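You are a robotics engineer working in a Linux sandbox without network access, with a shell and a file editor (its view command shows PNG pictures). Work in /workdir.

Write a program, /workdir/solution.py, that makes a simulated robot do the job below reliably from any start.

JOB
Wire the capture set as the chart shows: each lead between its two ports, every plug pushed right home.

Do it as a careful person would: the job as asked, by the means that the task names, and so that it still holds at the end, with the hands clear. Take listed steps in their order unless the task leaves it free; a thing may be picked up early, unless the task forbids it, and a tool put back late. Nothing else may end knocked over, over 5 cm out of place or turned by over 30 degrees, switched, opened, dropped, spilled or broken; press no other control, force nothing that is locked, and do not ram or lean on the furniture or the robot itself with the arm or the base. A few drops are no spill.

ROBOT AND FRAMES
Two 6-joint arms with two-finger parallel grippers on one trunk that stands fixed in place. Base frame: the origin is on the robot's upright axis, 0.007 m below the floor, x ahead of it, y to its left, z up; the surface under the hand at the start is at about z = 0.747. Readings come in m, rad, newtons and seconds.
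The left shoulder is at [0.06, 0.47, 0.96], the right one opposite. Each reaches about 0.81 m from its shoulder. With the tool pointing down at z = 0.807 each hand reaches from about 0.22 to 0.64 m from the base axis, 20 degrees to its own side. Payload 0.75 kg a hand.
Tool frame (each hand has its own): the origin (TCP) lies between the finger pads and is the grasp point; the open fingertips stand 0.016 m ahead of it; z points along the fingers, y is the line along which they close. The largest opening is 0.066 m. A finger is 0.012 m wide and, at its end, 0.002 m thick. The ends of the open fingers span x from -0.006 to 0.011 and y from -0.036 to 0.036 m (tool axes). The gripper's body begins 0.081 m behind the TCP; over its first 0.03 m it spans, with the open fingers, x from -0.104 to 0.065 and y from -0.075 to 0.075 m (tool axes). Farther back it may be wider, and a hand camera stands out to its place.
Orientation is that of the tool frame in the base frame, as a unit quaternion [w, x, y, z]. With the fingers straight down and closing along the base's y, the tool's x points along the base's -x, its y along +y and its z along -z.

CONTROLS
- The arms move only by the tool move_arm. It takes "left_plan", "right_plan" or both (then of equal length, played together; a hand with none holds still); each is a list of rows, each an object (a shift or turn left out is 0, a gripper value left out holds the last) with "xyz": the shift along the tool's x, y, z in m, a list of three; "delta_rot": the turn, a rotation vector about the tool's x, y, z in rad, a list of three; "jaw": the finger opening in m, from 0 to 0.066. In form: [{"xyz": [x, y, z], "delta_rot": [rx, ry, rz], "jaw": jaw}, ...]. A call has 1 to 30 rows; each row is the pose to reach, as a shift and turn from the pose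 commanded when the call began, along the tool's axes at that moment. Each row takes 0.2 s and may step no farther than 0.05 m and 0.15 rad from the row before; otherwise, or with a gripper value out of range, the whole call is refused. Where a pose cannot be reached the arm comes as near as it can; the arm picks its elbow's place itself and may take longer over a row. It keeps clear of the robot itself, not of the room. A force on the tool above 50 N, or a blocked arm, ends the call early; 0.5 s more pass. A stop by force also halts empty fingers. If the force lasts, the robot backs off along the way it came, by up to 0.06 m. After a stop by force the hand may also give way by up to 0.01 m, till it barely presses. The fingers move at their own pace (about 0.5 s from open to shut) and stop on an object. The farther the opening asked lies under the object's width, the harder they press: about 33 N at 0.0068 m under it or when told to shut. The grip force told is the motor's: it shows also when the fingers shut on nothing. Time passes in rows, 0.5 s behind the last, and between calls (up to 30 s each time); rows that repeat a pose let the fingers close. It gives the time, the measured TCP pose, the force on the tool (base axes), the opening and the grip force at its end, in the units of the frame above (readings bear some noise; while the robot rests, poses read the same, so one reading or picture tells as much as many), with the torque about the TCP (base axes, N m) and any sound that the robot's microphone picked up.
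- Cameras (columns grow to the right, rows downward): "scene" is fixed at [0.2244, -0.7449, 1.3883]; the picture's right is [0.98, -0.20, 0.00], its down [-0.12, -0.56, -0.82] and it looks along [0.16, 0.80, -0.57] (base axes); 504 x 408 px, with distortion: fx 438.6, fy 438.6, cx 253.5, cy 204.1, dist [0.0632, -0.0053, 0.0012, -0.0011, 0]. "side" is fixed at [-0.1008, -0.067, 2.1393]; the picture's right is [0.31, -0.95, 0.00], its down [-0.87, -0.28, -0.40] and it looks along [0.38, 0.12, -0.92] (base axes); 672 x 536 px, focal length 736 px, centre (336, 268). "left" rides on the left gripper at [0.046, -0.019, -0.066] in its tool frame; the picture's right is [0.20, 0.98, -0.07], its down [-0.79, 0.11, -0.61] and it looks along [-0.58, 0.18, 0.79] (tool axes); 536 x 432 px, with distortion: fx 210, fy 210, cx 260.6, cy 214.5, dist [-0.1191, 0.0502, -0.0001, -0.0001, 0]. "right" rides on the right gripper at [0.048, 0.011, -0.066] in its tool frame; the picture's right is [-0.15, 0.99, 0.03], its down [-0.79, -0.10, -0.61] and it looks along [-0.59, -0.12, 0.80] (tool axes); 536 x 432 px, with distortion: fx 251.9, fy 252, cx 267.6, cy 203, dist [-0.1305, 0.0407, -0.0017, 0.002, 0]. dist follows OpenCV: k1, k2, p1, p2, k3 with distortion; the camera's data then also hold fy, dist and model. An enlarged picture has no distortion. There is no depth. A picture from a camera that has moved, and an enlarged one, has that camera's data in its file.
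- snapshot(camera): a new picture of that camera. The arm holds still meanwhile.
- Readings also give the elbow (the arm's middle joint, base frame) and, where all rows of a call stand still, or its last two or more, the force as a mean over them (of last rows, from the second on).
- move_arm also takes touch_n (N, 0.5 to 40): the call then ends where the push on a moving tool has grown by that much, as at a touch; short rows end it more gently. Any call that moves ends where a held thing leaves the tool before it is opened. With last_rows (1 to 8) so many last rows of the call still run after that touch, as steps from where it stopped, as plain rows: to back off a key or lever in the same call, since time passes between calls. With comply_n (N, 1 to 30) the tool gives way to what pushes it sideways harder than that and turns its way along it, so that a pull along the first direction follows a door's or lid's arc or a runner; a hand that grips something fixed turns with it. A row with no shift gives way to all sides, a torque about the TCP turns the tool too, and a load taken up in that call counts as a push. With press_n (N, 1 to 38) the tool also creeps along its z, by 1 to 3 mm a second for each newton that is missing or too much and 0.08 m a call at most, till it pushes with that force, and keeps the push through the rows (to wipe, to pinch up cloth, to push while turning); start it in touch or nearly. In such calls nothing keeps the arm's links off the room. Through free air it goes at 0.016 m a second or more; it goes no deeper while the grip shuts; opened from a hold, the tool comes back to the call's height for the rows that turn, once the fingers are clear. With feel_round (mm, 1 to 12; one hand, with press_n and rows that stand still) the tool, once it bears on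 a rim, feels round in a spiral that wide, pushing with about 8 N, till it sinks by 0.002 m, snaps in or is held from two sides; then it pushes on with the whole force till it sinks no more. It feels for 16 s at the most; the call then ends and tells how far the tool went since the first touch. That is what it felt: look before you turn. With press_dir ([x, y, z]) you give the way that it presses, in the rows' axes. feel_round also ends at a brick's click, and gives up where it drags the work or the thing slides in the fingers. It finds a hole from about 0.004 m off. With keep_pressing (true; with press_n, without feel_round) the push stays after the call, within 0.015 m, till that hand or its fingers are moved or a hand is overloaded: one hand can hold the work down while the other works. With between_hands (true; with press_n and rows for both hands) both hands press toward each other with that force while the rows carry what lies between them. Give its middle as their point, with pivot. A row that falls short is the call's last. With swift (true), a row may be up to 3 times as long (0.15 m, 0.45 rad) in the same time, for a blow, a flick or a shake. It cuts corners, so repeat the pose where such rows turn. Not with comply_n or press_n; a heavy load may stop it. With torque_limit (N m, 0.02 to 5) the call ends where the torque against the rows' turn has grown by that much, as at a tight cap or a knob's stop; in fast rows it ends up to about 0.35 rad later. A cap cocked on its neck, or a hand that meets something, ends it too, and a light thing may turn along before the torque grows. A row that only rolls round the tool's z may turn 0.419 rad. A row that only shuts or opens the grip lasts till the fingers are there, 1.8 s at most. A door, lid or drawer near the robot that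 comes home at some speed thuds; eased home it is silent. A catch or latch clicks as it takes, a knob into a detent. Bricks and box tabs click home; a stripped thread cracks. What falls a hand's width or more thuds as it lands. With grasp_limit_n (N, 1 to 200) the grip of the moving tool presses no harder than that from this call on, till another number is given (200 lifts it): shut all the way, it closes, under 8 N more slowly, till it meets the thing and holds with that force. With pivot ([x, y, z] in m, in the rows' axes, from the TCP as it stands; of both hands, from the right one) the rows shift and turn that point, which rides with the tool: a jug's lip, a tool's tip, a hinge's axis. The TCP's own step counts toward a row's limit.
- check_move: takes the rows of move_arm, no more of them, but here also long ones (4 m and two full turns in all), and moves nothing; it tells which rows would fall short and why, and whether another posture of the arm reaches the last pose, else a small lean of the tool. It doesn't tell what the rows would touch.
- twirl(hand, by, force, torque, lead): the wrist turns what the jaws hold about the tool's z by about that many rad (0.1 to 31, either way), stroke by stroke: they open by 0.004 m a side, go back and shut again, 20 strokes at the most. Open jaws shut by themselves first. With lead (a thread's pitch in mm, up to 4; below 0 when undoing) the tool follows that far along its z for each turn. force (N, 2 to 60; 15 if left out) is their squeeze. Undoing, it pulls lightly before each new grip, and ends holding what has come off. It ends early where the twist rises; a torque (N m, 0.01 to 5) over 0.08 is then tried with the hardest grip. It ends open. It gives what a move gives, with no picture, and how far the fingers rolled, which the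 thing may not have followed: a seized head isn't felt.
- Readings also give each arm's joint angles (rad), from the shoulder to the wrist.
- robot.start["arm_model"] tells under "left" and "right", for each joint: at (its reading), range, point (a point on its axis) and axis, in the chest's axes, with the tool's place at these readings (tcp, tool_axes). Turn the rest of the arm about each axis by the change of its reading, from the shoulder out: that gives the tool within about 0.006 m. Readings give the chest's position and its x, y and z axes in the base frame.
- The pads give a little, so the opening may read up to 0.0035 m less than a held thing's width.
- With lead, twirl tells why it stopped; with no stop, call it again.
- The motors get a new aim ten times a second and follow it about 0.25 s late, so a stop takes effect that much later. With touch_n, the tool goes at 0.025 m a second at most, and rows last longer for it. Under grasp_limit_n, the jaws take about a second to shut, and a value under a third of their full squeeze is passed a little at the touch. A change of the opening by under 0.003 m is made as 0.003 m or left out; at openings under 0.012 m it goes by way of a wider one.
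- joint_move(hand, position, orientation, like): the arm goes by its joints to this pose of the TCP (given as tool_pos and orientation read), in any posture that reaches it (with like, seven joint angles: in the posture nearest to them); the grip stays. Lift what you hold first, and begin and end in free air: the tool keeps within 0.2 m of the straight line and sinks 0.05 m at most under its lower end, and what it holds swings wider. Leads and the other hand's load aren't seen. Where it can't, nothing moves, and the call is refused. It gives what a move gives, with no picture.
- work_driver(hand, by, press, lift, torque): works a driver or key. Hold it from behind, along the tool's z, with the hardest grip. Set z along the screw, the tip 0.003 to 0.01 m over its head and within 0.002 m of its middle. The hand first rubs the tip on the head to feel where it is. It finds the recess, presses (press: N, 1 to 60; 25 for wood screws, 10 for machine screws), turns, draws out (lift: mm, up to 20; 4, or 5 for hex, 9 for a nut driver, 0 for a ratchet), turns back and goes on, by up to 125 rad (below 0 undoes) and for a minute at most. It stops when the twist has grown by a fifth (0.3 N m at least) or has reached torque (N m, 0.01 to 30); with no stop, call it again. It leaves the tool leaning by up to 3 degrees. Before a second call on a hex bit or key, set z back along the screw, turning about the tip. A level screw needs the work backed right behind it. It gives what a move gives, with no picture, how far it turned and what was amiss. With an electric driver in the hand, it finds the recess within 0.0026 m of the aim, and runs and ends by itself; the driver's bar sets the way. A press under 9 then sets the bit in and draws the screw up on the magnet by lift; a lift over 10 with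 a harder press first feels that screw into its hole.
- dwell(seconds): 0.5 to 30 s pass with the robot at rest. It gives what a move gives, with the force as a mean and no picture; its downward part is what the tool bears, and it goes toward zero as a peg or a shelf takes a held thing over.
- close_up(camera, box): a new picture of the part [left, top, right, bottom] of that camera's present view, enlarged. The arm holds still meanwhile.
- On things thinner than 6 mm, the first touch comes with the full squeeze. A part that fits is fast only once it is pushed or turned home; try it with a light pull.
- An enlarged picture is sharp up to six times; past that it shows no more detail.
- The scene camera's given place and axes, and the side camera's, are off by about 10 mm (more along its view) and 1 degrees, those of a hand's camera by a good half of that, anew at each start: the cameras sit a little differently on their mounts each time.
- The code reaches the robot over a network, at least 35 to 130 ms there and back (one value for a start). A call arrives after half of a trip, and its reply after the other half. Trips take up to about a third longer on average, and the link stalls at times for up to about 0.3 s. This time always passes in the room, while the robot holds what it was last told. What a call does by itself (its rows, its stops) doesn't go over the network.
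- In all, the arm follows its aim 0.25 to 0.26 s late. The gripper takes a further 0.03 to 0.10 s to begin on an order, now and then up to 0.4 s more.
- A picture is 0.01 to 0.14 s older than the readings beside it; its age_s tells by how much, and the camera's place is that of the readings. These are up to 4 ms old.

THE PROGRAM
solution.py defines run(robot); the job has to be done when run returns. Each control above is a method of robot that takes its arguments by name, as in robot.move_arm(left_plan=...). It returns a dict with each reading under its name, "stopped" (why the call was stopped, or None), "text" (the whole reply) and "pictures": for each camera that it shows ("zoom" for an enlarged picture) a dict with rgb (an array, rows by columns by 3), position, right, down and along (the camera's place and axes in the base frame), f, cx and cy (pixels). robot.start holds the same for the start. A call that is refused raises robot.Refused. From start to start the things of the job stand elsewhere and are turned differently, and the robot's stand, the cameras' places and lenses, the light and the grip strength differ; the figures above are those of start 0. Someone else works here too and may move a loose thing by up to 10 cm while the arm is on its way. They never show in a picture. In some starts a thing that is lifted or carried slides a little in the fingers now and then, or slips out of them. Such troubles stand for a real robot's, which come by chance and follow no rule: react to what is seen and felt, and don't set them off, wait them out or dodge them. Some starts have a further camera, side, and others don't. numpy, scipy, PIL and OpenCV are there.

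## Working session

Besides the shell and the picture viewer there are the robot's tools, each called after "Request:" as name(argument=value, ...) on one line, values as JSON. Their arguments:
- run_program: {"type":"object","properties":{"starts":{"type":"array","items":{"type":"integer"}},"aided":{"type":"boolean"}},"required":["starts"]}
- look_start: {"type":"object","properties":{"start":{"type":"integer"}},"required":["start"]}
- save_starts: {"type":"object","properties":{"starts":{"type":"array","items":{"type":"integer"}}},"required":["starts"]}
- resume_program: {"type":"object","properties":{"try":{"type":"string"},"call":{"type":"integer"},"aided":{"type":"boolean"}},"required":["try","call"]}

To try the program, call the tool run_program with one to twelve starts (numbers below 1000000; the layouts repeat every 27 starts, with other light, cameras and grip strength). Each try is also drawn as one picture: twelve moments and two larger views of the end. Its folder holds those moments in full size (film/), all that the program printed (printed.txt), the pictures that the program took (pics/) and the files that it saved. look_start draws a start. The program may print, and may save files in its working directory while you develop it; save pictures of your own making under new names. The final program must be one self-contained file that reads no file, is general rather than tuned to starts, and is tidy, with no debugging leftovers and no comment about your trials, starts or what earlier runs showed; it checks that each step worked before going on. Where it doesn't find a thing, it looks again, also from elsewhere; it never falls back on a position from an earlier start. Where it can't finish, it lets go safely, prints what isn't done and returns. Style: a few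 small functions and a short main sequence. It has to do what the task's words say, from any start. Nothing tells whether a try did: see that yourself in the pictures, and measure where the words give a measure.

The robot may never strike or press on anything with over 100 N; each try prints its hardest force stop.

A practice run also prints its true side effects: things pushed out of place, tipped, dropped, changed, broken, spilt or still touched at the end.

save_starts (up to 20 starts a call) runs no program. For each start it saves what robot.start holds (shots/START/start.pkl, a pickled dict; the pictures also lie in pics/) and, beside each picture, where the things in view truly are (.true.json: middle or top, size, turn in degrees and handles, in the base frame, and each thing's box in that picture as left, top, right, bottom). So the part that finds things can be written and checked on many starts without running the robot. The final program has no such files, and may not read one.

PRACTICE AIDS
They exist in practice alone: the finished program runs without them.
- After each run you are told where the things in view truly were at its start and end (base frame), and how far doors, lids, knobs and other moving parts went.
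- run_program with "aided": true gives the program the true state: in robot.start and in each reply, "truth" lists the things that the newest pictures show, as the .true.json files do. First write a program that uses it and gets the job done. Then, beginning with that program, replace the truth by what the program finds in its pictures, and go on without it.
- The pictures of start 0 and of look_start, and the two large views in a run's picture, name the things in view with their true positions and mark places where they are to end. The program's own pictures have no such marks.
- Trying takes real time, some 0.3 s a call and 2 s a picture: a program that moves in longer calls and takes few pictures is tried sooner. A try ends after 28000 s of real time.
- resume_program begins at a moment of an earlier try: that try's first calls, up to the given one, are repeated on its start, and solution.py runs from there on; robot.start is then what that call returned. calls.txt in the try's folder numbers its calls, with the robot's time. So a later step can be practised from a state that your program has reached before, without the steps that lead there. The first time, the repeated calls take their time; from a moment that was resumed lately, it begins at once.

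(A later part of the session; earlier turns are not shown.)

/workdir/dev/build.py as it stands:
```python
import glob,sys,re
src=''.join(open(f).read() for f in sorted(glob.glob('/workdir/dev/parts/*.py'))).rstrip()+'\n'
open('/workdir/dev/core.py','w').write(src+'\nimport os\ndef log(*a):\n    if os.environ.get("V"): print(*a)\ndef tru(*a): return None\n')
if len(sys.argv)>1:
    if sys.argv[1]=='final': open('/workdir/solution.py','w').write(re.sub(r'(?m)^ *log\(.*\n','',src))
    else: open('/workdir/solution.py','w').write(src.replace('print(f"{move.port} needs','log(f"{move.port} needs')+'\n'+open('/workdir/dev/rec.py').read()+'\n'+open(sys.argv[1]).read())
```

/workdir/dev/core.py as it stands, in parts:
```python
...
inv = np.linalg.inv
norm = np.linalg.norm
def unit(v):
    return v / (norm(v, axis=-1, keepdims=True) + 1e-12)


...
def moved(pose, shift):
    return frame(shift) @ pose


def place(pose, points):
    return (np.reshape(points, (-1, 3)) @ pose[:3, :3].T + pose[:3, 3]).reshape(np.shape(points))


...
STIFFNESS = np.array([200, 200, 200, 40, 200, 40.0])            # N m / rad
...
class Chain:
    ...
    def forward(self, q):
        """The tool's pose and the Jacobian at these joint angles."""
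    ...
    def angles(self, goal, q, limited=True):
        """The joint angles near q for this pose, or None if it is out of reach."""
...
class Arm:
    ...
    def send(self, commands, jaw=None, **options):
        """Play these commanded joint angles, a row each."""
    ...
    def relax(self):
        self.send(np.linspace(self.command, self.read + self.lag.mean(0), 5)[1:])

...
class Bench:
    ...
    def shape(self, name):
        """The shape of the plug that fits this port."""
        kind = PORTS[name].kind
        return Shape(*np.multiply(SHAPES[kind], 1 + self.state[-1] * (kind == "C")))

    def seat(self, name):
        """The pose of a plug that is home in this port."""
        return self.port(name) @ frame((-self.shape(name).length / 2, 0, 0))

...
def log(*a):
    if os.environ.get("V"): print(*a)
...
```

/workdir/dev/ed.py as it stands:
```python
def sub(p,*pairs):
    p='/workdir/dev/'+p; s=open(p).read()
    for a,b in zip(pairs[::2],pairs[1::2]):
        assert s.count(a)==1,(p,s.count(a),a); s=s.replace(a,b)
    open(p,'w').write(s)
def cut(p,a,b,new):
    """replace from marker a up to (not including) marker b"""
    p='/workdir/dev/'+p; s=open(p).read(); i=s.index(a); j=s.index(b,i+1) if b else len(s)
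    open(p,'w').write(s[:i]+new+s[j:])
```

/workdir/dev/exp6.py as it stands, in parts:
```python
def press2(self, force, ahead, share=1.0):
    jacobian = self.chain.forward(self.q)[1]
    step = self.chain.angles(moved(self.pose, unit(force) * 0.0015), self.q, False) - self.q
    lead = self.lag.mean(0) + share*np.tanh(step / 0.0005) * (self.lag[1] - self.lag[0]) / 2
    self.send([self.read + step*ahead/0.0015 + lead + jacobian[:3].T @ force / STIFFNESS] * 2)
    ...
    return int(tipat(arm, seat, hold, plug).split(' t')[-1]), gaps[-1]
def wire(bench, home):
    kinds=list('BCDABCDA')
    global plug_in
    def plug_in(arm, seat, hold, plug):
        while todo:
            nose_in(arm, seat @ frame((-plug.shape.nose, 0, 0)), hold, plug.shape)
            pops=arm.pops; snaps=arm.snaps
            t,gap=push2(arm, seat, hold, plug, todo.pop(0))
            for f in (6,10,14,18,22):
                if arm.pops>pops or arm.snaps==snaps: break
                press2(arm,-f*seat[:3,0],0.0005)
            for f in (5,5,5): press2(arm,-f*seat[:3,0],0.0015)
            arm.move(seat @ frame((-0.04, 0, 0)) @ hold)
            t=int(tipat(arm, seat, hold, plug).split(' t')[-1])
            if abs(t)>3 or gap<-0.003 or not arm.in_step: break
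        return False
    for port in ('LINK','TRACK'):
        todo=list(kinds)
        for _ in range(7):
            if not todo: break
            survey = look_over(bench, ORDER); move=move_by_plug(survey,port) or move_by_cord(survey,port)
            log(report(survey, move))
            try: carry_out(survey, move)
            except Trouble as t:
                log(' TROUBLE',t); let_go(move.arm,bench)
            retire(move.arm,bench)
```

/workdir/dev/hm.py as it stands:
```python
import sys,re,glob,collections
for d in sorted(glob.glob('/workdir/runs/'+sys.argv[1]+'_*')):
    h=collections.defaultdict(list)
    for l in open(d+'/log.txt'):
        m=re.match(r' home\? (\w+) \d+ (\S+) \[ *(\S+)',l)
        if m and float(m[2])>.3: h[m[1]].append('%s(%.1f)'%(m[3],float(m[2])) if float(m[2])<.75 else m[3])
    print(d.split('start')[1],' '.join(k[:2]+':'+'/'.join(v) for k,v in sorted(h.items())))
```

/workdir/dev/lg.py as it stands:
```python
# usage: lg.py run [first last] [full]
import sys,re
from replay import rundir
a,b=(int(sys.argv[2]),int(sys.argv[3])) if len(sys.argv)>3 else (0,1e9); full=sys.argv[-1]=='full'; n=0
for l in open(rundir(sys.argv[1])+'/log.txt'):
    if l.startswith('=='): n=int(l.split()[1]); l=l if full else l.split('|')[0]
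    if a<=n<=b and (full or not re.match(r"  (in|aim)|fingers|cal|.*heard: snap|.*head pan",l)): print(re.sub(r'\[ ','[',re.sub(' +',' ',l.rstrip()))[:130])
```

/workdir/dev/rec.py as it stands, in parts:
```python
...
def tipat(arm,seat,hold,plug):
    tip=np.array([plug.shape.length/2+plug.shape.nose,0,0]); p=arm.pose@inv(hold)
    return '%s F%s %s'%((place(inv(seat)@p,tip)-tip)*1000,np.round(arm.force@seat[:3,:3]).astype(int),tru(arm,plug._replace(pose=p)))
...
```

Request:
run_program(starts=[0,7,11], aided=true)

```text
start 0: the program ran to its end; ended at 782 s after 524 calls; force stops 0; side effects: none; picture: runs/021_start0/film.png
truly, at the start (base frame, m): black lead middle [0.34, 0.405, 0.749]; black plug middle [0.444, 0.443, 0.753], turned -99.0 degrees; black plug middle [0.426, 0.335, 0.753], turned -99.0 degrees; white lead middle [0.298, 0.177, 0.748]; white plug middle [0.396, 0.231, 0.751], turned -92.0 degrees; white plug middle [0.391, 0.112, 0.752], turned -94.0 degrees; orange lead middle [0.301, 0.094, 0.749]; orange plug middle [0.422, 0.194, 0.752], turned -93.0 degrees; orange plug middle [0.398, -0.024, 0.751], turned -96.0 degrees; blue lead middle [0.355, -0.248, 0.749]; blue plug middle [0.464, -0.209, 0.753], turned -101.0 degrees; blue plug middle [0.44, -0.327, 0.753], turned -101.0 degrees; wiring chart middle [0.737, 0.354, 0.915], turned -89.0 degrees
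truly, at the end (base frame, m): black lead middle [0.34, 0.405, 0.749]; black plug middle [0.444, 0.443, 0.753], turned -99.0 degrees; black plug middle [0.426, 0.335, 0.753], turned -99.0 degrees; white lead middle [0.298, 0.177, 0.749]; white plug middle [0.396, 0.231, 0.751], turned -92.0 degrees; white plug middle [0.391, 0.112, 0.752], turned -94.0 degrees; orange lead middle [0.32, 0.016, 0.748]; orange plug middle [0.454, 0.032, 0.752], turned -121.0 degrees; orange plug middle [0.396, -0.028, 0.751], turned -69.0 degrees; blue lead middle [0.367, -0.116, 0.749]; blue plug middle [0.469, -0.037, 0.753], turned -88.0 degrees; blue plug middle [0.442, -0.241, 0.753], turned -131.0 degrees
Not plugged in: CHARGE, LOW, TRACK, LINK, DATA, SYNC, POWER, MAIN.

start 7: the program ran to its end; ended at 993 s after 650 calls; force stops 3, the hardest at 50 N; side effects: none; picture: runs/021_start7/film.png
truly, at the start (base frame, m): black lead middle [0.282, 0.224, 0.75]; black plug middle [0.371, 0.288, 0.752], turned -87.0 degrees; black plug middle [0.383, 0.177, 0.752], turned -85.0 degrees; white lead middle [0.299, 0.208, 0.748]; white plug middle [0.413, 0.223, 0.751], turned -115.0 degrees; white plug middle [0.361, 0.114, 0.751], turned -112.0 degrees; orange lead middle [0.311, -0.103, 0.749]; orange plug middle [0.42, 0.008, 0.751], turned -90.0 degrees; orange plug middle [0.42, -0.212, 0.751], turned -90.0 degrees; blue lead middle [0.273, -0.136, 0.749]; blue plug middle [0.389, -0.131, 0.753], turned -119.0 degrees; blue plug middle [0.331, -0.236, 0.753], turned -118.0 degrees; tea tray leaflet middle [0.683, -0.208, 0.881], turned 83.0 degrees
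truly, at the end (base frame, m): black lead middle [0.282, 0.224, 0.75]; black plug middle [0.371, 0.288, 0.752], turned -87.0 degrees; black plug middle [0.383, 0.177, 0.752], turned -85.0 degrees; white lead middle [0.299, 0.208, 0.748]; white plug middle [0.413, 0.223, 0.751], turned -115.0 degrees; white plug middle [0.361, 0.114, 0.751], turned -112.0 degrees; orange lead middle [0.309, -0.103, 0.749]; orange plug middle [0.418, -0.016, 0.751], turned -99.0 degrees; orange plug middle [0.42, -0.212, 0.751], turned -93.0 degrees; blue lead middle [0.283, -0.112, 0.749]; blue plug middle [0.406, -0.065, 0.753], turned -98.0 degrees; blue plug middle [0.333, -0.237, 0.753], turned -132.0 degrees
Not plugged in: CHARGE, LOW, TRACK, LINK, DATA, SYNC, POWER, MAIN.

start 11: the program ran to its end; ended at 1185 s after 732 calls; force stops 2, the hardest at 50 N; side effects: none; picture: runs/021_start11/film.png
truly, at the start (base frame, m): black lead middle [0.376, 0.411, 0.747]; black plug middle [0.483, 0.438, 0.75], turned -106.0 degrees; black plug middle [0.454, 0.332, 0.75], turned -106.0 degrees; white lead middle [0.348, 0.154, 0.747]; white plug middle [0.432, 0.231, 0.749], turned -79.0 degrees; white plug middle [0.455, 0.113, 0.749], turned -79.0 degrees; orange lead middle [0.357, -0.021, 0.747]; orange plug middle [0.504, 0.029, 0.749], turned -116.0 degrees; orange plug middle [0.406, -0.167, 0.749], turned -116.0 degrees; blue lead middle [0.367, -0.327, 0.747]; blue plug middle [0.441, -0.237, 0.751], turned -71.0 degrees; blue plug middle [0.481, -0.35, 0.751], turned -71.0 degrees
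truly, at the end (base frame, m): black lead middle [0.376, 0.411, 0.747]; black plug middle [0.483, 0.438, 0.75], turned -106.0 degrees; black plug middle [0.454, 0.332, 0.75], turned -106.0 degrees; white lead middle [0.348, 0.154, 0.747]; white plug middle [0.432, 0.231, 0.749], turned -79.0 degrees; white plug middle [0.455, 0.113, 0.749], turned -79.0 degrees; orange lead middle [0.335, -0.045, 0.747]; orange plug middle [0.48, 0.043, 0.749], turned -92.0 degrees; orange plug middle [0.406, -0.168, 0.749], turned -102.0 degrees; blue lead middle [0.379, -0.151, 0.748]; blue plug middle [0.471, -0.055, 0.751], turned -76.0 degrees; blue plug middle [0.47, -0.26, 0.751], turned -119.0 degrees
Not plugged in: CHARGE, LOW, TRACK, LINK, DATA, SYNC, POWER, MAIN.
```

```bash
cd /workdir/runs && for d in 021_*; do echo $d; grep -hE "^==|  end|TROUB" $d/log.txt | sed 's/  */ /g; s/|.*//; s/\[ /[/g' | cut -c1-90; done
```

```text
021_start0
== 99 LINK right 25 [466.5 -209. ] -11 c0.00 
 end B 13 27 False [-3.4 1.1 0.3] F[-43 -16 2] T[-1. 0.8 -2.5] a0 t1
 end C 12 18 True [-1.4 0.7 0.5] F[-19 2 2] T[-1. 1.4 -2.9] a-0 t0
 end D 12 33 False [-4.2 0.9 1.3] F[-38 -12 1] T[-1.3 1.1 -2.4] a-0 t1
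 end A 5 18 True [-0.3 0.6 1.3] F[-20 0 5] T[-1.1 1.1 -2.6] a0 t-2
 end B 15 33 False [-2.7 0.9 1.2] F[-26 4 2] T[-0.8 0.6 -2. ] a0 t0
 end C 13 24 True [-0.5 0.7 0.8] F[-33 -15 2] T[-0.9 0.7 -1.8] a-0 t0
 end D 13 33 False [-4.1 0.8 1.3] F[-33 -4 -3] T[-1.5 1.3 -2.5] a-0 t1
 end A 7 27 False [-1.4 0.9 0.7] F[-40 -14 4] T[-0.9 0.7 -3.1] a-0 t1
== 323 TRACK left 20 [424.9 193.7] -4 c0.00 
 end B 6 12 True [-2.2 -0.1 -0.3] F[-8 -2 -3] T[0.7 2. -2.6] a-0 t1
 end C 13 33 False [-3.3 -0.3 0.3] F[-36 6 -3] T[0.6 1.7 -2.3] a1 t1
 end D 7 18 True [-3.3 0.4 1.2] F[-18 4 -4] T[0.8 1.3 -3.1] a-0 t-2
 end A 3 12 True [-2.9 0.1 0.5] F[-19 10 1] T[0.5 1.9 -2.5] a-1 t-1
 end B 6 9 True [-1.7 -0.1 0.5] F[-23 14 4] T[0.3 1.4 -2.5] a-0 t-1
 end C 12 27 False [-4.4 -0.3 -0.3] F[-43 18 8] T[-0.1 1.6 -2.4] a-0 t2
 end D 9 15 True [-1.9 0.3 0.3] F[-13 -3 -2] T[0.5 1.2 -2.5] a-1 t0
 end A 3 12 True [-2.6 0.1 0.5] F[-15 6 -1] T[1.1 1.5 -3.4] a0 t1
021_start11
== 99 LINK right 20 [445.1 -231.2] 20 c0.00 
 end B 11 21 True [-3.2 0.8 -1.3] F[-20 2 -10] T[3.5 -7.9 4.4] a-2 t0
 end C 12 33 False [-6.4 1.6 -0.5] F[-24 8 3] T[2.7 -8.5 4.1] a-2 t0
== 175 LINK right 20 [472.9 -40.5] 13 c0.00 
 end D 12 33 False [-6.4 1.9 0.5] F[-35 -5 -7] T[3.5 -8.7 2.5] a-3 t1
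 end A 5 18 True [-2.1 1. -0.2] F[-32 -11 1] T[3.5 -8.4 2.9] a-0 t1
 end B 14 33 False [-3.7 2.1 0.9] F[-42 -13 2] T[2.9 -9.1 2. ] a-2 t1
 TROUBLE the right arm stopped in row 4 (right hand): the force on the tool passed its lim
== 269 LINK right 20 [510.3 -43. ] 5 c0.00 
 end C 11 33 False [-5.1 1.9 0.5] F[-26 6 -11] T[-1. -9.4 2.6] a-1 t0
 end D 14 33 False [-1.2 1.7 1.2] F[-37 -7 -2] T[-0.7 -9.3 3. ] a-2 t2
 end A 7 27 False [-1.1 1.8 1. ] F[-28 0 -3] T[-1.6 -9.1 2.5] a-1 t-2
== 362 TRACK left 30 [505.4 37.5] -24 c0.00 
 end B 13 27 False [0.7 -0.3 7.2] F[10 -13 3] T[-2.3 -7. -2.3] a-2 t-3
== 411 TRACK left 30 [457.2 32. ] -26 c0.00 
 end C 12 33 False [-3.6 0.5 0.7] F[-25 1 4] T[2.3 -7.5 4.4] a-0 t-2
== 458 TRACK left 30 [463.1 40.2] -14 c0.00 
 end D 10 24 True [-0.6 1.3 1.1] F[-20 5 -7] T[1.6 -8.1 3.9] a-1 t-1
== 509 TRACK left 30 [461.3 40.6] -9 c0.00 
 end A 5 18 True [0. 0.6 0. ] F[-30 17 0] T[1.8 -8. 4.3] a-1 t-2
 end B 13 33 False [-1.3 1. 0.3] F[-41 17 -1] T[1.1 -8. 4.4] a-0 t0
== 580 TRACK left 30 [462.3 39.3] -9 c0.00 
 end C 15 27 True [1.5 0.4 0.6] F[-25 6 4] T[1.4 -7.9 4. ] a-0 t0
== 635 TRACK left 30 [479.7 50.7] -3 c0.00 
 end D 14 33 False [-3.2 1.2 0.7] F[-40 19 -1] T[2.2 -8.8 4.2] a-1 t-2
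== 686 TRACK left 30 [452.6 40.6] -9 c0.00 
 end A 6 21 True [0.9 0.9 -0.7] F[-27 10 -4] T[0.8 -8.3 4.8] a-2 t0
021_start7
== 105 LINK right 20 [390.8 -132.6] -28 c0.00 
 end B 14 33 False [-4.4 0.3 0.8] F[-39 -15 3] T[-1.8 3.3 2.2] a-1 t0
 end C 10 12 True [-1.6 -0.1 0.1] F[-15 -10 -2] T[-0.8 3.6 1.9] a1 t0
 end D 14 33 False [-2. 0.2 0.8] F[-37 -11 -1] T[-1. 3.1 2.3] a-1 t1
 TROUBLE the right arm stopped in row 4 (right hand): the force on the tool passed its lim
== 208 LINK right 15 [454.2 -72.6] -7 DRAW[-80.6 6.4] c0.00 
 TROUBLE the right arm stopped in row 6 (right hand): the force on the tool passed its lim
== 227 LINK right 15 [453.9 -74.6] 1 DRAW[-80.3 8.4] c0.00 
== 246 LINK right 20 [399.1 -89.2] -24 c0.00 
 end A 7 24 True [-2.8 0.1 0.7] F[-27 -10 -1] T[0.6 3. 1.5] a0 t0
 end B 8 15 True [-2.5 0.1 0.5] F[-18 -6 1] T[0.4 3.4 1.2] a0 t-1
 end C 13 27 False [-5.1 0. 0. ] F[-41 -23 1] T[-0.2 3.3 2. ] a0 t0
== 344 LINK right 20 [409.1 -68.3] -9 c0.00 
 end D 13 33 False [-5. 0.6 0.5] F[-35 -10 -3] T[-0. 2.8 2.1] a-0 t1
 end A 6 21 True [-1.2 -0. -0. ] F[-27 -8 -1] T[0.1 3.3 2. ] a0 t1
== 415 TRACK right 20 [424.9 5.5] -1 c0.00 
 end B 12 33 False [-4.1 0.5 0.4] F[-35 -12 0] T[-1.4 3.7 2.6] a-1 t1
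 end C 8 18 True [-0.5 -0.1 0.6] F[-23 -9 -4] T[-2. 3.7 2.1] a1 t1
 end D 14 33 False [-2.4 0.4 1.1] F[-35 -14 -3] T[-0.9 3. 2. ] a0 t0
== 515 TRACK right 20 [422.7 -20.5] -9 c0.00 
 end A 7 27 False [-1.9 -0.1 -0.2] F[-35 -19 0] T[-2.8 3.6 2.3] a0 t0
 end B 12 33 False [-4.9 0.2 0.6] F[-37 -17 0] T[-0.8 3.6 1.8] a-1 t2
 end C 8 15 True [-2.1 -0.4 0.3] F[-20 -9 -2] T[-0.4 3.6 1.6] a1 t0
 end D 10 33 False [-9.9 2.8 0.7] F[-27 4 -2] T[0.5 3.9 2.4] a-0 t4
 end A 4 15 True [-2.9 -0. 0.2] F[-18 -8 -1] T[-0.6 3.2 1.4] a0 t-1
```

```bash
cd /workdir/dev && python3 - <<'E'
from ed import *
cut('exp6.py','def press2','def wire','''def press2(self, force, ahead, sides=((0,0,0),)*2):
    jacobian = self.chain.forward(self.q)[1]
    step = self.chain.angles(moved(self.pose, unit(force) * 0.0015), self.q, False) - self.q
    lead = self.lag.mean(0) + np.tanh(step / 0.0005) * (self.lag[1] - self.lag[0]) / 2
    self.send([self.read + step*ahead/0.0015 + lead + jacobian[:3].T @ (force+side) / STIFFNESS for side in np.array(sides)])
def push2(arm, seat, hold, plug, kind):
    tip, snaps, gaps, force, tr = np.array([plug.shape.length / 2 + plug.shape.nose, 0, 0]), arm.snaps, [1], 0, []
    for k in range(14):
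        way = tip - place(inv(seat) @ arm.pose @ inv(hold), tip)
        gaps.append(way[0])
        log('  in', (force,), tipat(arm, seat, hold, plug))
        if arm.snaps > snaps or gaps[-1] < -0.004 or norm(arm.force) > 43 or not arm.in_step or k==11: break
        force=min(force+(5 if kind=='H' else 3),21)
        side=np.r_[0,np.clip(3000 * way[1:], -force / 3, force / 3)]
        a=np.arange(8)*np.pi/4
        sides={'E':np.c_[a*0,-arm.side*np.cos(a),0.7*np.sin(a)]*0.5,'F':np.outer([-1,-1,1,1,0],[0,0.6*arm.side,0]),'G':np.outer([1,1],[0,0.35*arm.side,0]),
               'H':np.zeros((2,3)),'I':np.outer([-1,-1,1,1,0],[0,0,0.4])}[kind]*force
        with suppress(Trouble):
            press2(arm, seat[:3, 0]*force, 0.003 if kind=='H' else 0.0015, (sides+side)@seat[:3,:3].T)
    log('  end', kind, k, force, arm.snaps > snaps, tipat(arm, seat, hold, plug))
    arm.relax()
    return int(tipat(arm, seat, hold, plug).split(' t')[-1]), gaps[-1]
''')
sub('exp6.py',"'BCDABCDA'","'EFGHIEFGHI'","for f in (5,5,5): press2(arm,-f*seat[:3,0],0.0015)","for f in (5,7,7,9,9): press2(arm,-f*seat[:3,0],0.0015,np.outer([-1,-1,1,1,0],seat[:3,1]*4))")
E
python3 build.py exp6.py; cat > ex.py <<'E'
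import sys,re,glob,collections
tot=collections.defaultdict(list)
for d in sorted(glob.glob('/workdir/runs/'+sys.argv[1]+'_*')):
    h=collections.defaultdict(lambda:collections.defaultdict(list))
    for l in open(d+'/log.txt'):
        w=l.split()
        if w[0]=='==': key=w[2][:2]+w[3][0]
        if w[0]=='end': h[key][w[1]].append(w[2] if w[4]=='True' else 'x'+l.split('[')[1].split()[0]); tot[w[1]].append(w[4]=='True')
    for k,v in h.items(): print(d.split('start')[1],k,' '.join(a+':'+','.join(b) for a,b in sorted(v.items())))
print({k:(sum(v),len(v)) for k,v in sorted(tot.items())})
E
```

```text
(no output)
```

Request:
run_program(starts=[0,7,11], aided=true)

```text
start 0: the program ran to its end; ended at 1152 s after 671 calls; force stops 1, the hardest at 50 N; side effects: none; picture: runs/022_start0/film.png
truly, at the start (base frame, m): black lead middle [0.34, 0.405, 0.749]; black plug middle [0.444, 0.443, 0.753], turned -99.0 degrees; black plug middle [0.426, 0.335, 0.753], turned -99.0 degrees; white lead middle [0.346, 0.211, 0.75]; white plug middle [0.452, 0.251, 0.751], turned -101.0 degrees; white plug middle [0.428, 0.133, 0.752], turned -101.0 degrees; orange lead middle [0.308, 0.087, 0.748]; orange plug middle [0.428, 0.187, 0.752], turned -95.0 degrees; orange plug middle [0.405, -0.032, 0.751], turned -95.0 degrees; blue lead middle [0.332, -0.255, 0.749]; blue plug middle [0.411, -0.171, 0.753], turned -74.0 degrees; blue plug middle [0.444, -0.286, 0.753], turned -74.0 degrees; wiring chart middle [0.737, 0.354, 0.912], turned -89.0 degrees
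truly, at the end (base frame, m): black lead middle [0.34, 0.405, 0.749]; black plug middle [0.444, 0.443, 0.753], turned -99.0 degrees; black plug middle [0.426, 0.335, 0.753], turned -99.0 degrees; white lead middle [0.358, 0.161, 0.75]; white plug middle [0.451, 0.248, 0.751], turned -74.0 degrees; white plug middle [0.452, 0.08, 0.752], turned -101.0 degrees; orange lead middle [0.335, 0.05, 0.75]; orange plug middle [0.463, 0.029, 0.752], turned -105.0 degrees; orange plug middle [0.38, -0.049, 0.751], turned -105.0 degrees; blue lead middle [0.34, -0.098, 0.752]; blue plug middle [0.448, -0.058, 0.755], turned -95.0 degrees; blue plug middle [0.427, -0.176, 0.753], turned -106.0 degrees
Not plugged in: CHARGE, LOW, TRACK, LINK, DATA, SYNC, POWER, MAIN.

start 7: the program ran to its end; ended at 1078 s after 644 calls; force stops 0; side effects: none; picture: runs/022_start7/film.png
truly, at the start (base frame, m): black lead middle [0.282, 0.224, 0.75]; black plug middle [0.371, 0.288, 0.752], turned -87.0 degrees; black plug middle [0.383, 0.177, 0.752], turned -85.0 degrees; white lead middle [0.299, 0.208, 0.748]; white plug middle [0.413, 0.223, 0.751], turned -115.0 degrees; white plug middle [0.361, 0.114, 0.751], turned -112.0 degrees; orange lead middle [0.311, -0.103, 0.749]; orange plug middle [0.42, 0.008, 0.751], turned -90.0 degrees; orange plug middle [0.42, -0.212, 0.751], turned -90.0 degrees; blue lead middle [0.273, -0.136, 0.749]; blue plug middle [0.389, -0.131, 0.753], turned -119.0 degrees; blue plug middle [0.331, -0.236, 0.753], turned -118.0 degrees; tea tray leaflet middle [0.683, -0.208, 0.881], turned 83.0 degrees
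truly, at the end (base frame, m): black lead middle [0.282, 0.224, 0.75]; black plug middle [0.371, 0.288, 0.752], turned -87.0 degrees; black plug middle [0.383, 0.177, 0.752], turned -85.0 degrees; white lead middle [0.299, 0.208, 0.748]; white plug middle [0.413, 0.223, 0.751], turned -115.0 degrees; white plug middle [0.361, 0.114, 0.751], turned -112.0 degrees; orange lead middle [0.308, -0.102, 0.749]; orange plug middle [0.416, -0.018, 0.751], turned -101.0 degrees; orange plug middle [0.42, -0.212, 0.751], turned -93.0 degrees; blue lead middle [0.289, -0.11, 0.749]; blue plug middle [0.415, -0.066, 0.753], turned -97.0 degrees; blue plug middle [0.333, -0.237, 0.753], turned -133.0 degrees
Not plugged in: CHARGE, LOW, TRACK, LINK, DATA, SYNC, POWER, MAIN.

start 11: the program ran to its end; ended at 1254 s after 693 calls; force stops 8, the hardest at 55 N; side effects: none; picture: runs/022_start11/film.png
truly, at the start (base frame, m): black lead middle [0.289, 0.245, 0.744]; black plug middle [0.393, 0.286, 0.75], turned -97.0 degrees; black plug middle [0.374, 0.175, 0.751], turned -100.0 degrees; white lead middle [0.379, 0.206, 0.747]; white plug middle [0.487, 0.238, 0.749], turned -106.0 degrees; white plug middle [0.455, 0.122, 0.749], turned -106.0 degrees; orange lead middle [0.361, -0.031, 0.748]; orange plug middle [0.501, 0.031, 0.749], turned -113.0 degrees; orange plug middle [0.417, -0.185, 0.749], turned -119.0 degrees; blue lead middle [0.364, -0.224, 0.747]; blue plug middle [0.421, -0.12, 0.751], turned -57.0 degrees; blue plug middle [0.48, -0.23, 0.751], turned -62.0 degrees
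truly, at the end (base frame, m): black lead middle [0.289, 0.245, 0.744]; black plug middle [0.393, 0.286, 0.75], turned -97.0 degrees; black plug middle [0.374, 0.175, 0.751], turned -100.0 degrees; white lead middle [0.379, 0.206, 0.747]; white plug middle [0.487, 0.238, 0.749], turned -106.0 degrees; white plug middle [0.455, 0.122, 0.749], turned -106.0 degrees; orange lead middle [0.373, -0.073, 0.756]; orange plug middle [0.536, 0.004, 0.778], turned -99.0 degrees; orange plug middle [0.412, -0.177, 0.75], turned -73.0 degrees; blue lead middle [0.425, -0.122, 0.752]; blue plug middle [0.541, -0.05, 0.776], turned -93.0 degrees; blue plug middle [0.493, -0.226, 0.751], turned -110.0 degrees
Not plugged in: CHARGE, LOW, TRACK, LINK, DATA, SYNC, POWER, MAIN.
```

```bash
cd /workdir/dev && python3 ex.py 022
```

```text
0 LIr E:x-2.8,4 F:4,7 G:x-2.6,4 H:5,3 I:4,4
0 TRl E:3,4 F:4,4 G:x-6.5,9 H:4,3 I:4,4
11 LIr E:5,6 F:7 G:x-3.1 H:x-4.9 I:6
11 TRl E:4,6 F:x0.,4 G:x11.4,x1. H:x12.9 I:5
7 LIr E:4,4 F:7,4 G:5,x-3.7 H:4,4 I:x-3.,4
7 TRr E:5,4 F:x-1.,4 G:x-2.2,7 H:5,3 I:5,5
{'E': (11, 12), 'F': (9, 11), 'G': (4, 11), 'H': (8, 10), 'I': (9, 10)}
```

```bash
cd /workdir/dev && python3 hm.py 020 | grep -E "^(12|22|17|7|4) "; grep -h "home? LOW" ../runs/020_start12/log.txt;  grep -h "home? POWER" ../runs/020_start22/log.txt
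```

```text
12 CH:0.1/-0.4/-0.2/-0.8 DA:-1./-1./-0.3/-1. LI:-1.6/-2.3/-2.8/-2.1 LO:1.5/-1.4/0.1/-0.6 MA:3.7(0.6)/2.5(0.6)/3.4(0.6)/2.5(0.6) PO:1.4/0.4/1.7(0.7)/1.7 SY:-0.5/-0.3/-0.5/-0.5 TR:-0.3/-1.4/-0.9/-0.8
17 CH:-1.9/-1.7 DA:-1.5/-0.8 LI:-0.6/-1. LO:-0.3/-0.3 MA:1.3(0.6)/2.(0.6) PO:1.6/2.1 SY:0.4/0.1 TR:-0.5/-1.4
22 CH:0.1/0.1/-0.2/-0. DA:-0.9/-1.2/-0./-0.9 LI:-0.8/-1.3/-1./-1.4 LO:-0.8/-2.1/-2.1/-2.3 MA:2.2(0.6)/3.3(0.6)/3.6(0.5)/2.1(0.5) PO:1.6(0.6)/-0.6(0.6)/1.(0.5)/0.7(0.6) SY:-2./-2.1/-2.3/-2. TR:-1.4/-1.8/-2.1/-1.7
4 CH:-1.1/-1.1 DA:-0.2/-0.7 LI:-1./-0.7 LO:-1./-0.2 MA:2.8(0.6)/2.2(0.6) PO:2.2(0.7)/0.5(0.7) SY:-1.4/-1. TR:-1.1/-1.6
7 CH:-0.3/-1.1 DA:-0.3/-1.1 LI:-1.4/-0.9 LO:0.3/0.4 MA:2.2(0.6)/2.(0.6) PO:1.2/1. SY:-0.2/0.1 TR:-0.2/-0.9
 home? LOW 167 0.94 [1.5 1.1] T[-1.6  0.8 -0.6] a1 t-3
 home? LOW 414 0.96 [-1.4 -0.6] T[ 1.3  2.4 -2.6] a2 t1
 home? LOW 509 0.93 [0.1 1.2] T[-0.2  0.6 -1.6] a-0 t0
 home? LOW 533 0.95 [-0.6  1. ] T[ 0.5  0.8 -1.6] a-0 t0
 home? POWER 393 0.61 [1.6 1. ] T[-3.6 -2.9 -3.5] a-1 t-1
 home? POWER 560 0.55 [-0.6  1.3] T[-3.4 -3.1 -3.5] a-2 t0
 home? POWER 640 0.53 [ 1.  -0.9] T[-2.  -1.1 -4.5] a-0 t3
 home? POWER 664 0.55 [ 0.7 -1. ] T[-1.7 -0.9 -4.5] a-0 t3
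```

```bash
cd /workdir/dev && grep -ho "\[[0-9]*\] \['stopped in row [0-9]* ([a-z]* hand): the force on the tool passed its limit at [0-9]* N" ../runs/020_start3/log.txt | awk '{print $1,$(NF-1)}' | tr '\n' ' '; python3 lg.py 020_start3 688 688 full | cut -c1-150; python3 lg.py 020_start3 870 870 full | cut -c1-150;  python3 lg.py 020_start3 732 732 full | cut -c1-400
```

```text
[507] 50 [528] 50 [545] 82 [564] 50 [581] 76 [602] 50 [710] 50 [736] 50 [763] 50 [814] 50 [897] 50 == 688 MAIN left 20 [345.9 176.2] -125 c0.00 | MA 0.83/0.7 PO 0.78/0.8
 hover 691 0.67 [4.8 -3.6] T[-3.4 -0.7 8.4] a-0 t-30
 grip -1.0 [-0.7 0. 2.6] T[-5. -2.7 6.4] a-0 t-22
 held T[-6.2 2.2 7. ] a-0 t-22
 aim [-10.3 -7.8 -0.9]
 aim [-5.2 -9.6 -1.2]
 aim [9.6 19.1 -4. ]
 [710] ['stopped in row 7 (left hand): the force on the tool passed its limit at 50 N (the readings are from after the stop); the 
 TROUBLE the left arm stopped in row 7 (left hand): the force on the tool passed its limit at 50 N (the readings are from after th
MAIN needs another try: the left arm stopped in row 7 (left hand): the force on the tool passed its limit at 50 N (the readings ar
== 870 MAIN left 20 [431.5 168.2] -73 c0.00 | MA 0.81/0.7<whi79 PO 0.75/0.8<whi256
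 hover 873 0.81 [-4.6 -1.9] T[1.3 -1.2 6.4] a70 t-23
 grip -0.8 [3.3 0. 4.3] T[-0.6 -1.1 2.4] a125 t-4
 held T[-0. 2. 2.3] a144 t-4
 aim [-11.2 -8. -6.1]
 aim [3.4 -9.7 5. ]
 aim [3.5 18.1 -0.4]
 in (3,) [-8.9 11.2 0.5] F[-36 15 17] T[-1.1 2.7 1.8] a127 t-22
 end (0,) False [-8.9 11.2 0.5] F[-36 15 17] T[-1.1 2.7 1.8] a127 t-22
 aim [-11.7 7.7 -9.5]
 [897] ['stopped in row 7 (left hand): the force on the tool passed its limit at 50 N (the readings are from after the stop); the 
 TROUBLE the left arm stopped in row 7 (left hand): the force on the tool passed its limit at 50 N (the readings are from after th
MAIN needs another try: the left arm stopped in row 7 (left hand): the force on the tool passed its limit at 50 N (the readings ar
== 732 POWER left 30 [454. 38.2] -66 DRAW[-64.1 98.3] c0.00 | MA 0.84/0.7 PO 0.76/0.8<whi229
 hover 735 0.3 [0. 13.5] T[-145.4 17.3 29.5] a85 t1
 [736] ['stopped in row 9 (left hand): the force on the tool passed its limit at 50 N (the readings are from after the stop); the 
 TROUBLE the left arm stopped in row 9 (left hand): the force on the tool passed its limit at 50 N (the readings are from after th
POWER needs another try: the left arm stopped in row 9 (left hand): the force on the tool passed its limit at 50 N (the readings a
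```

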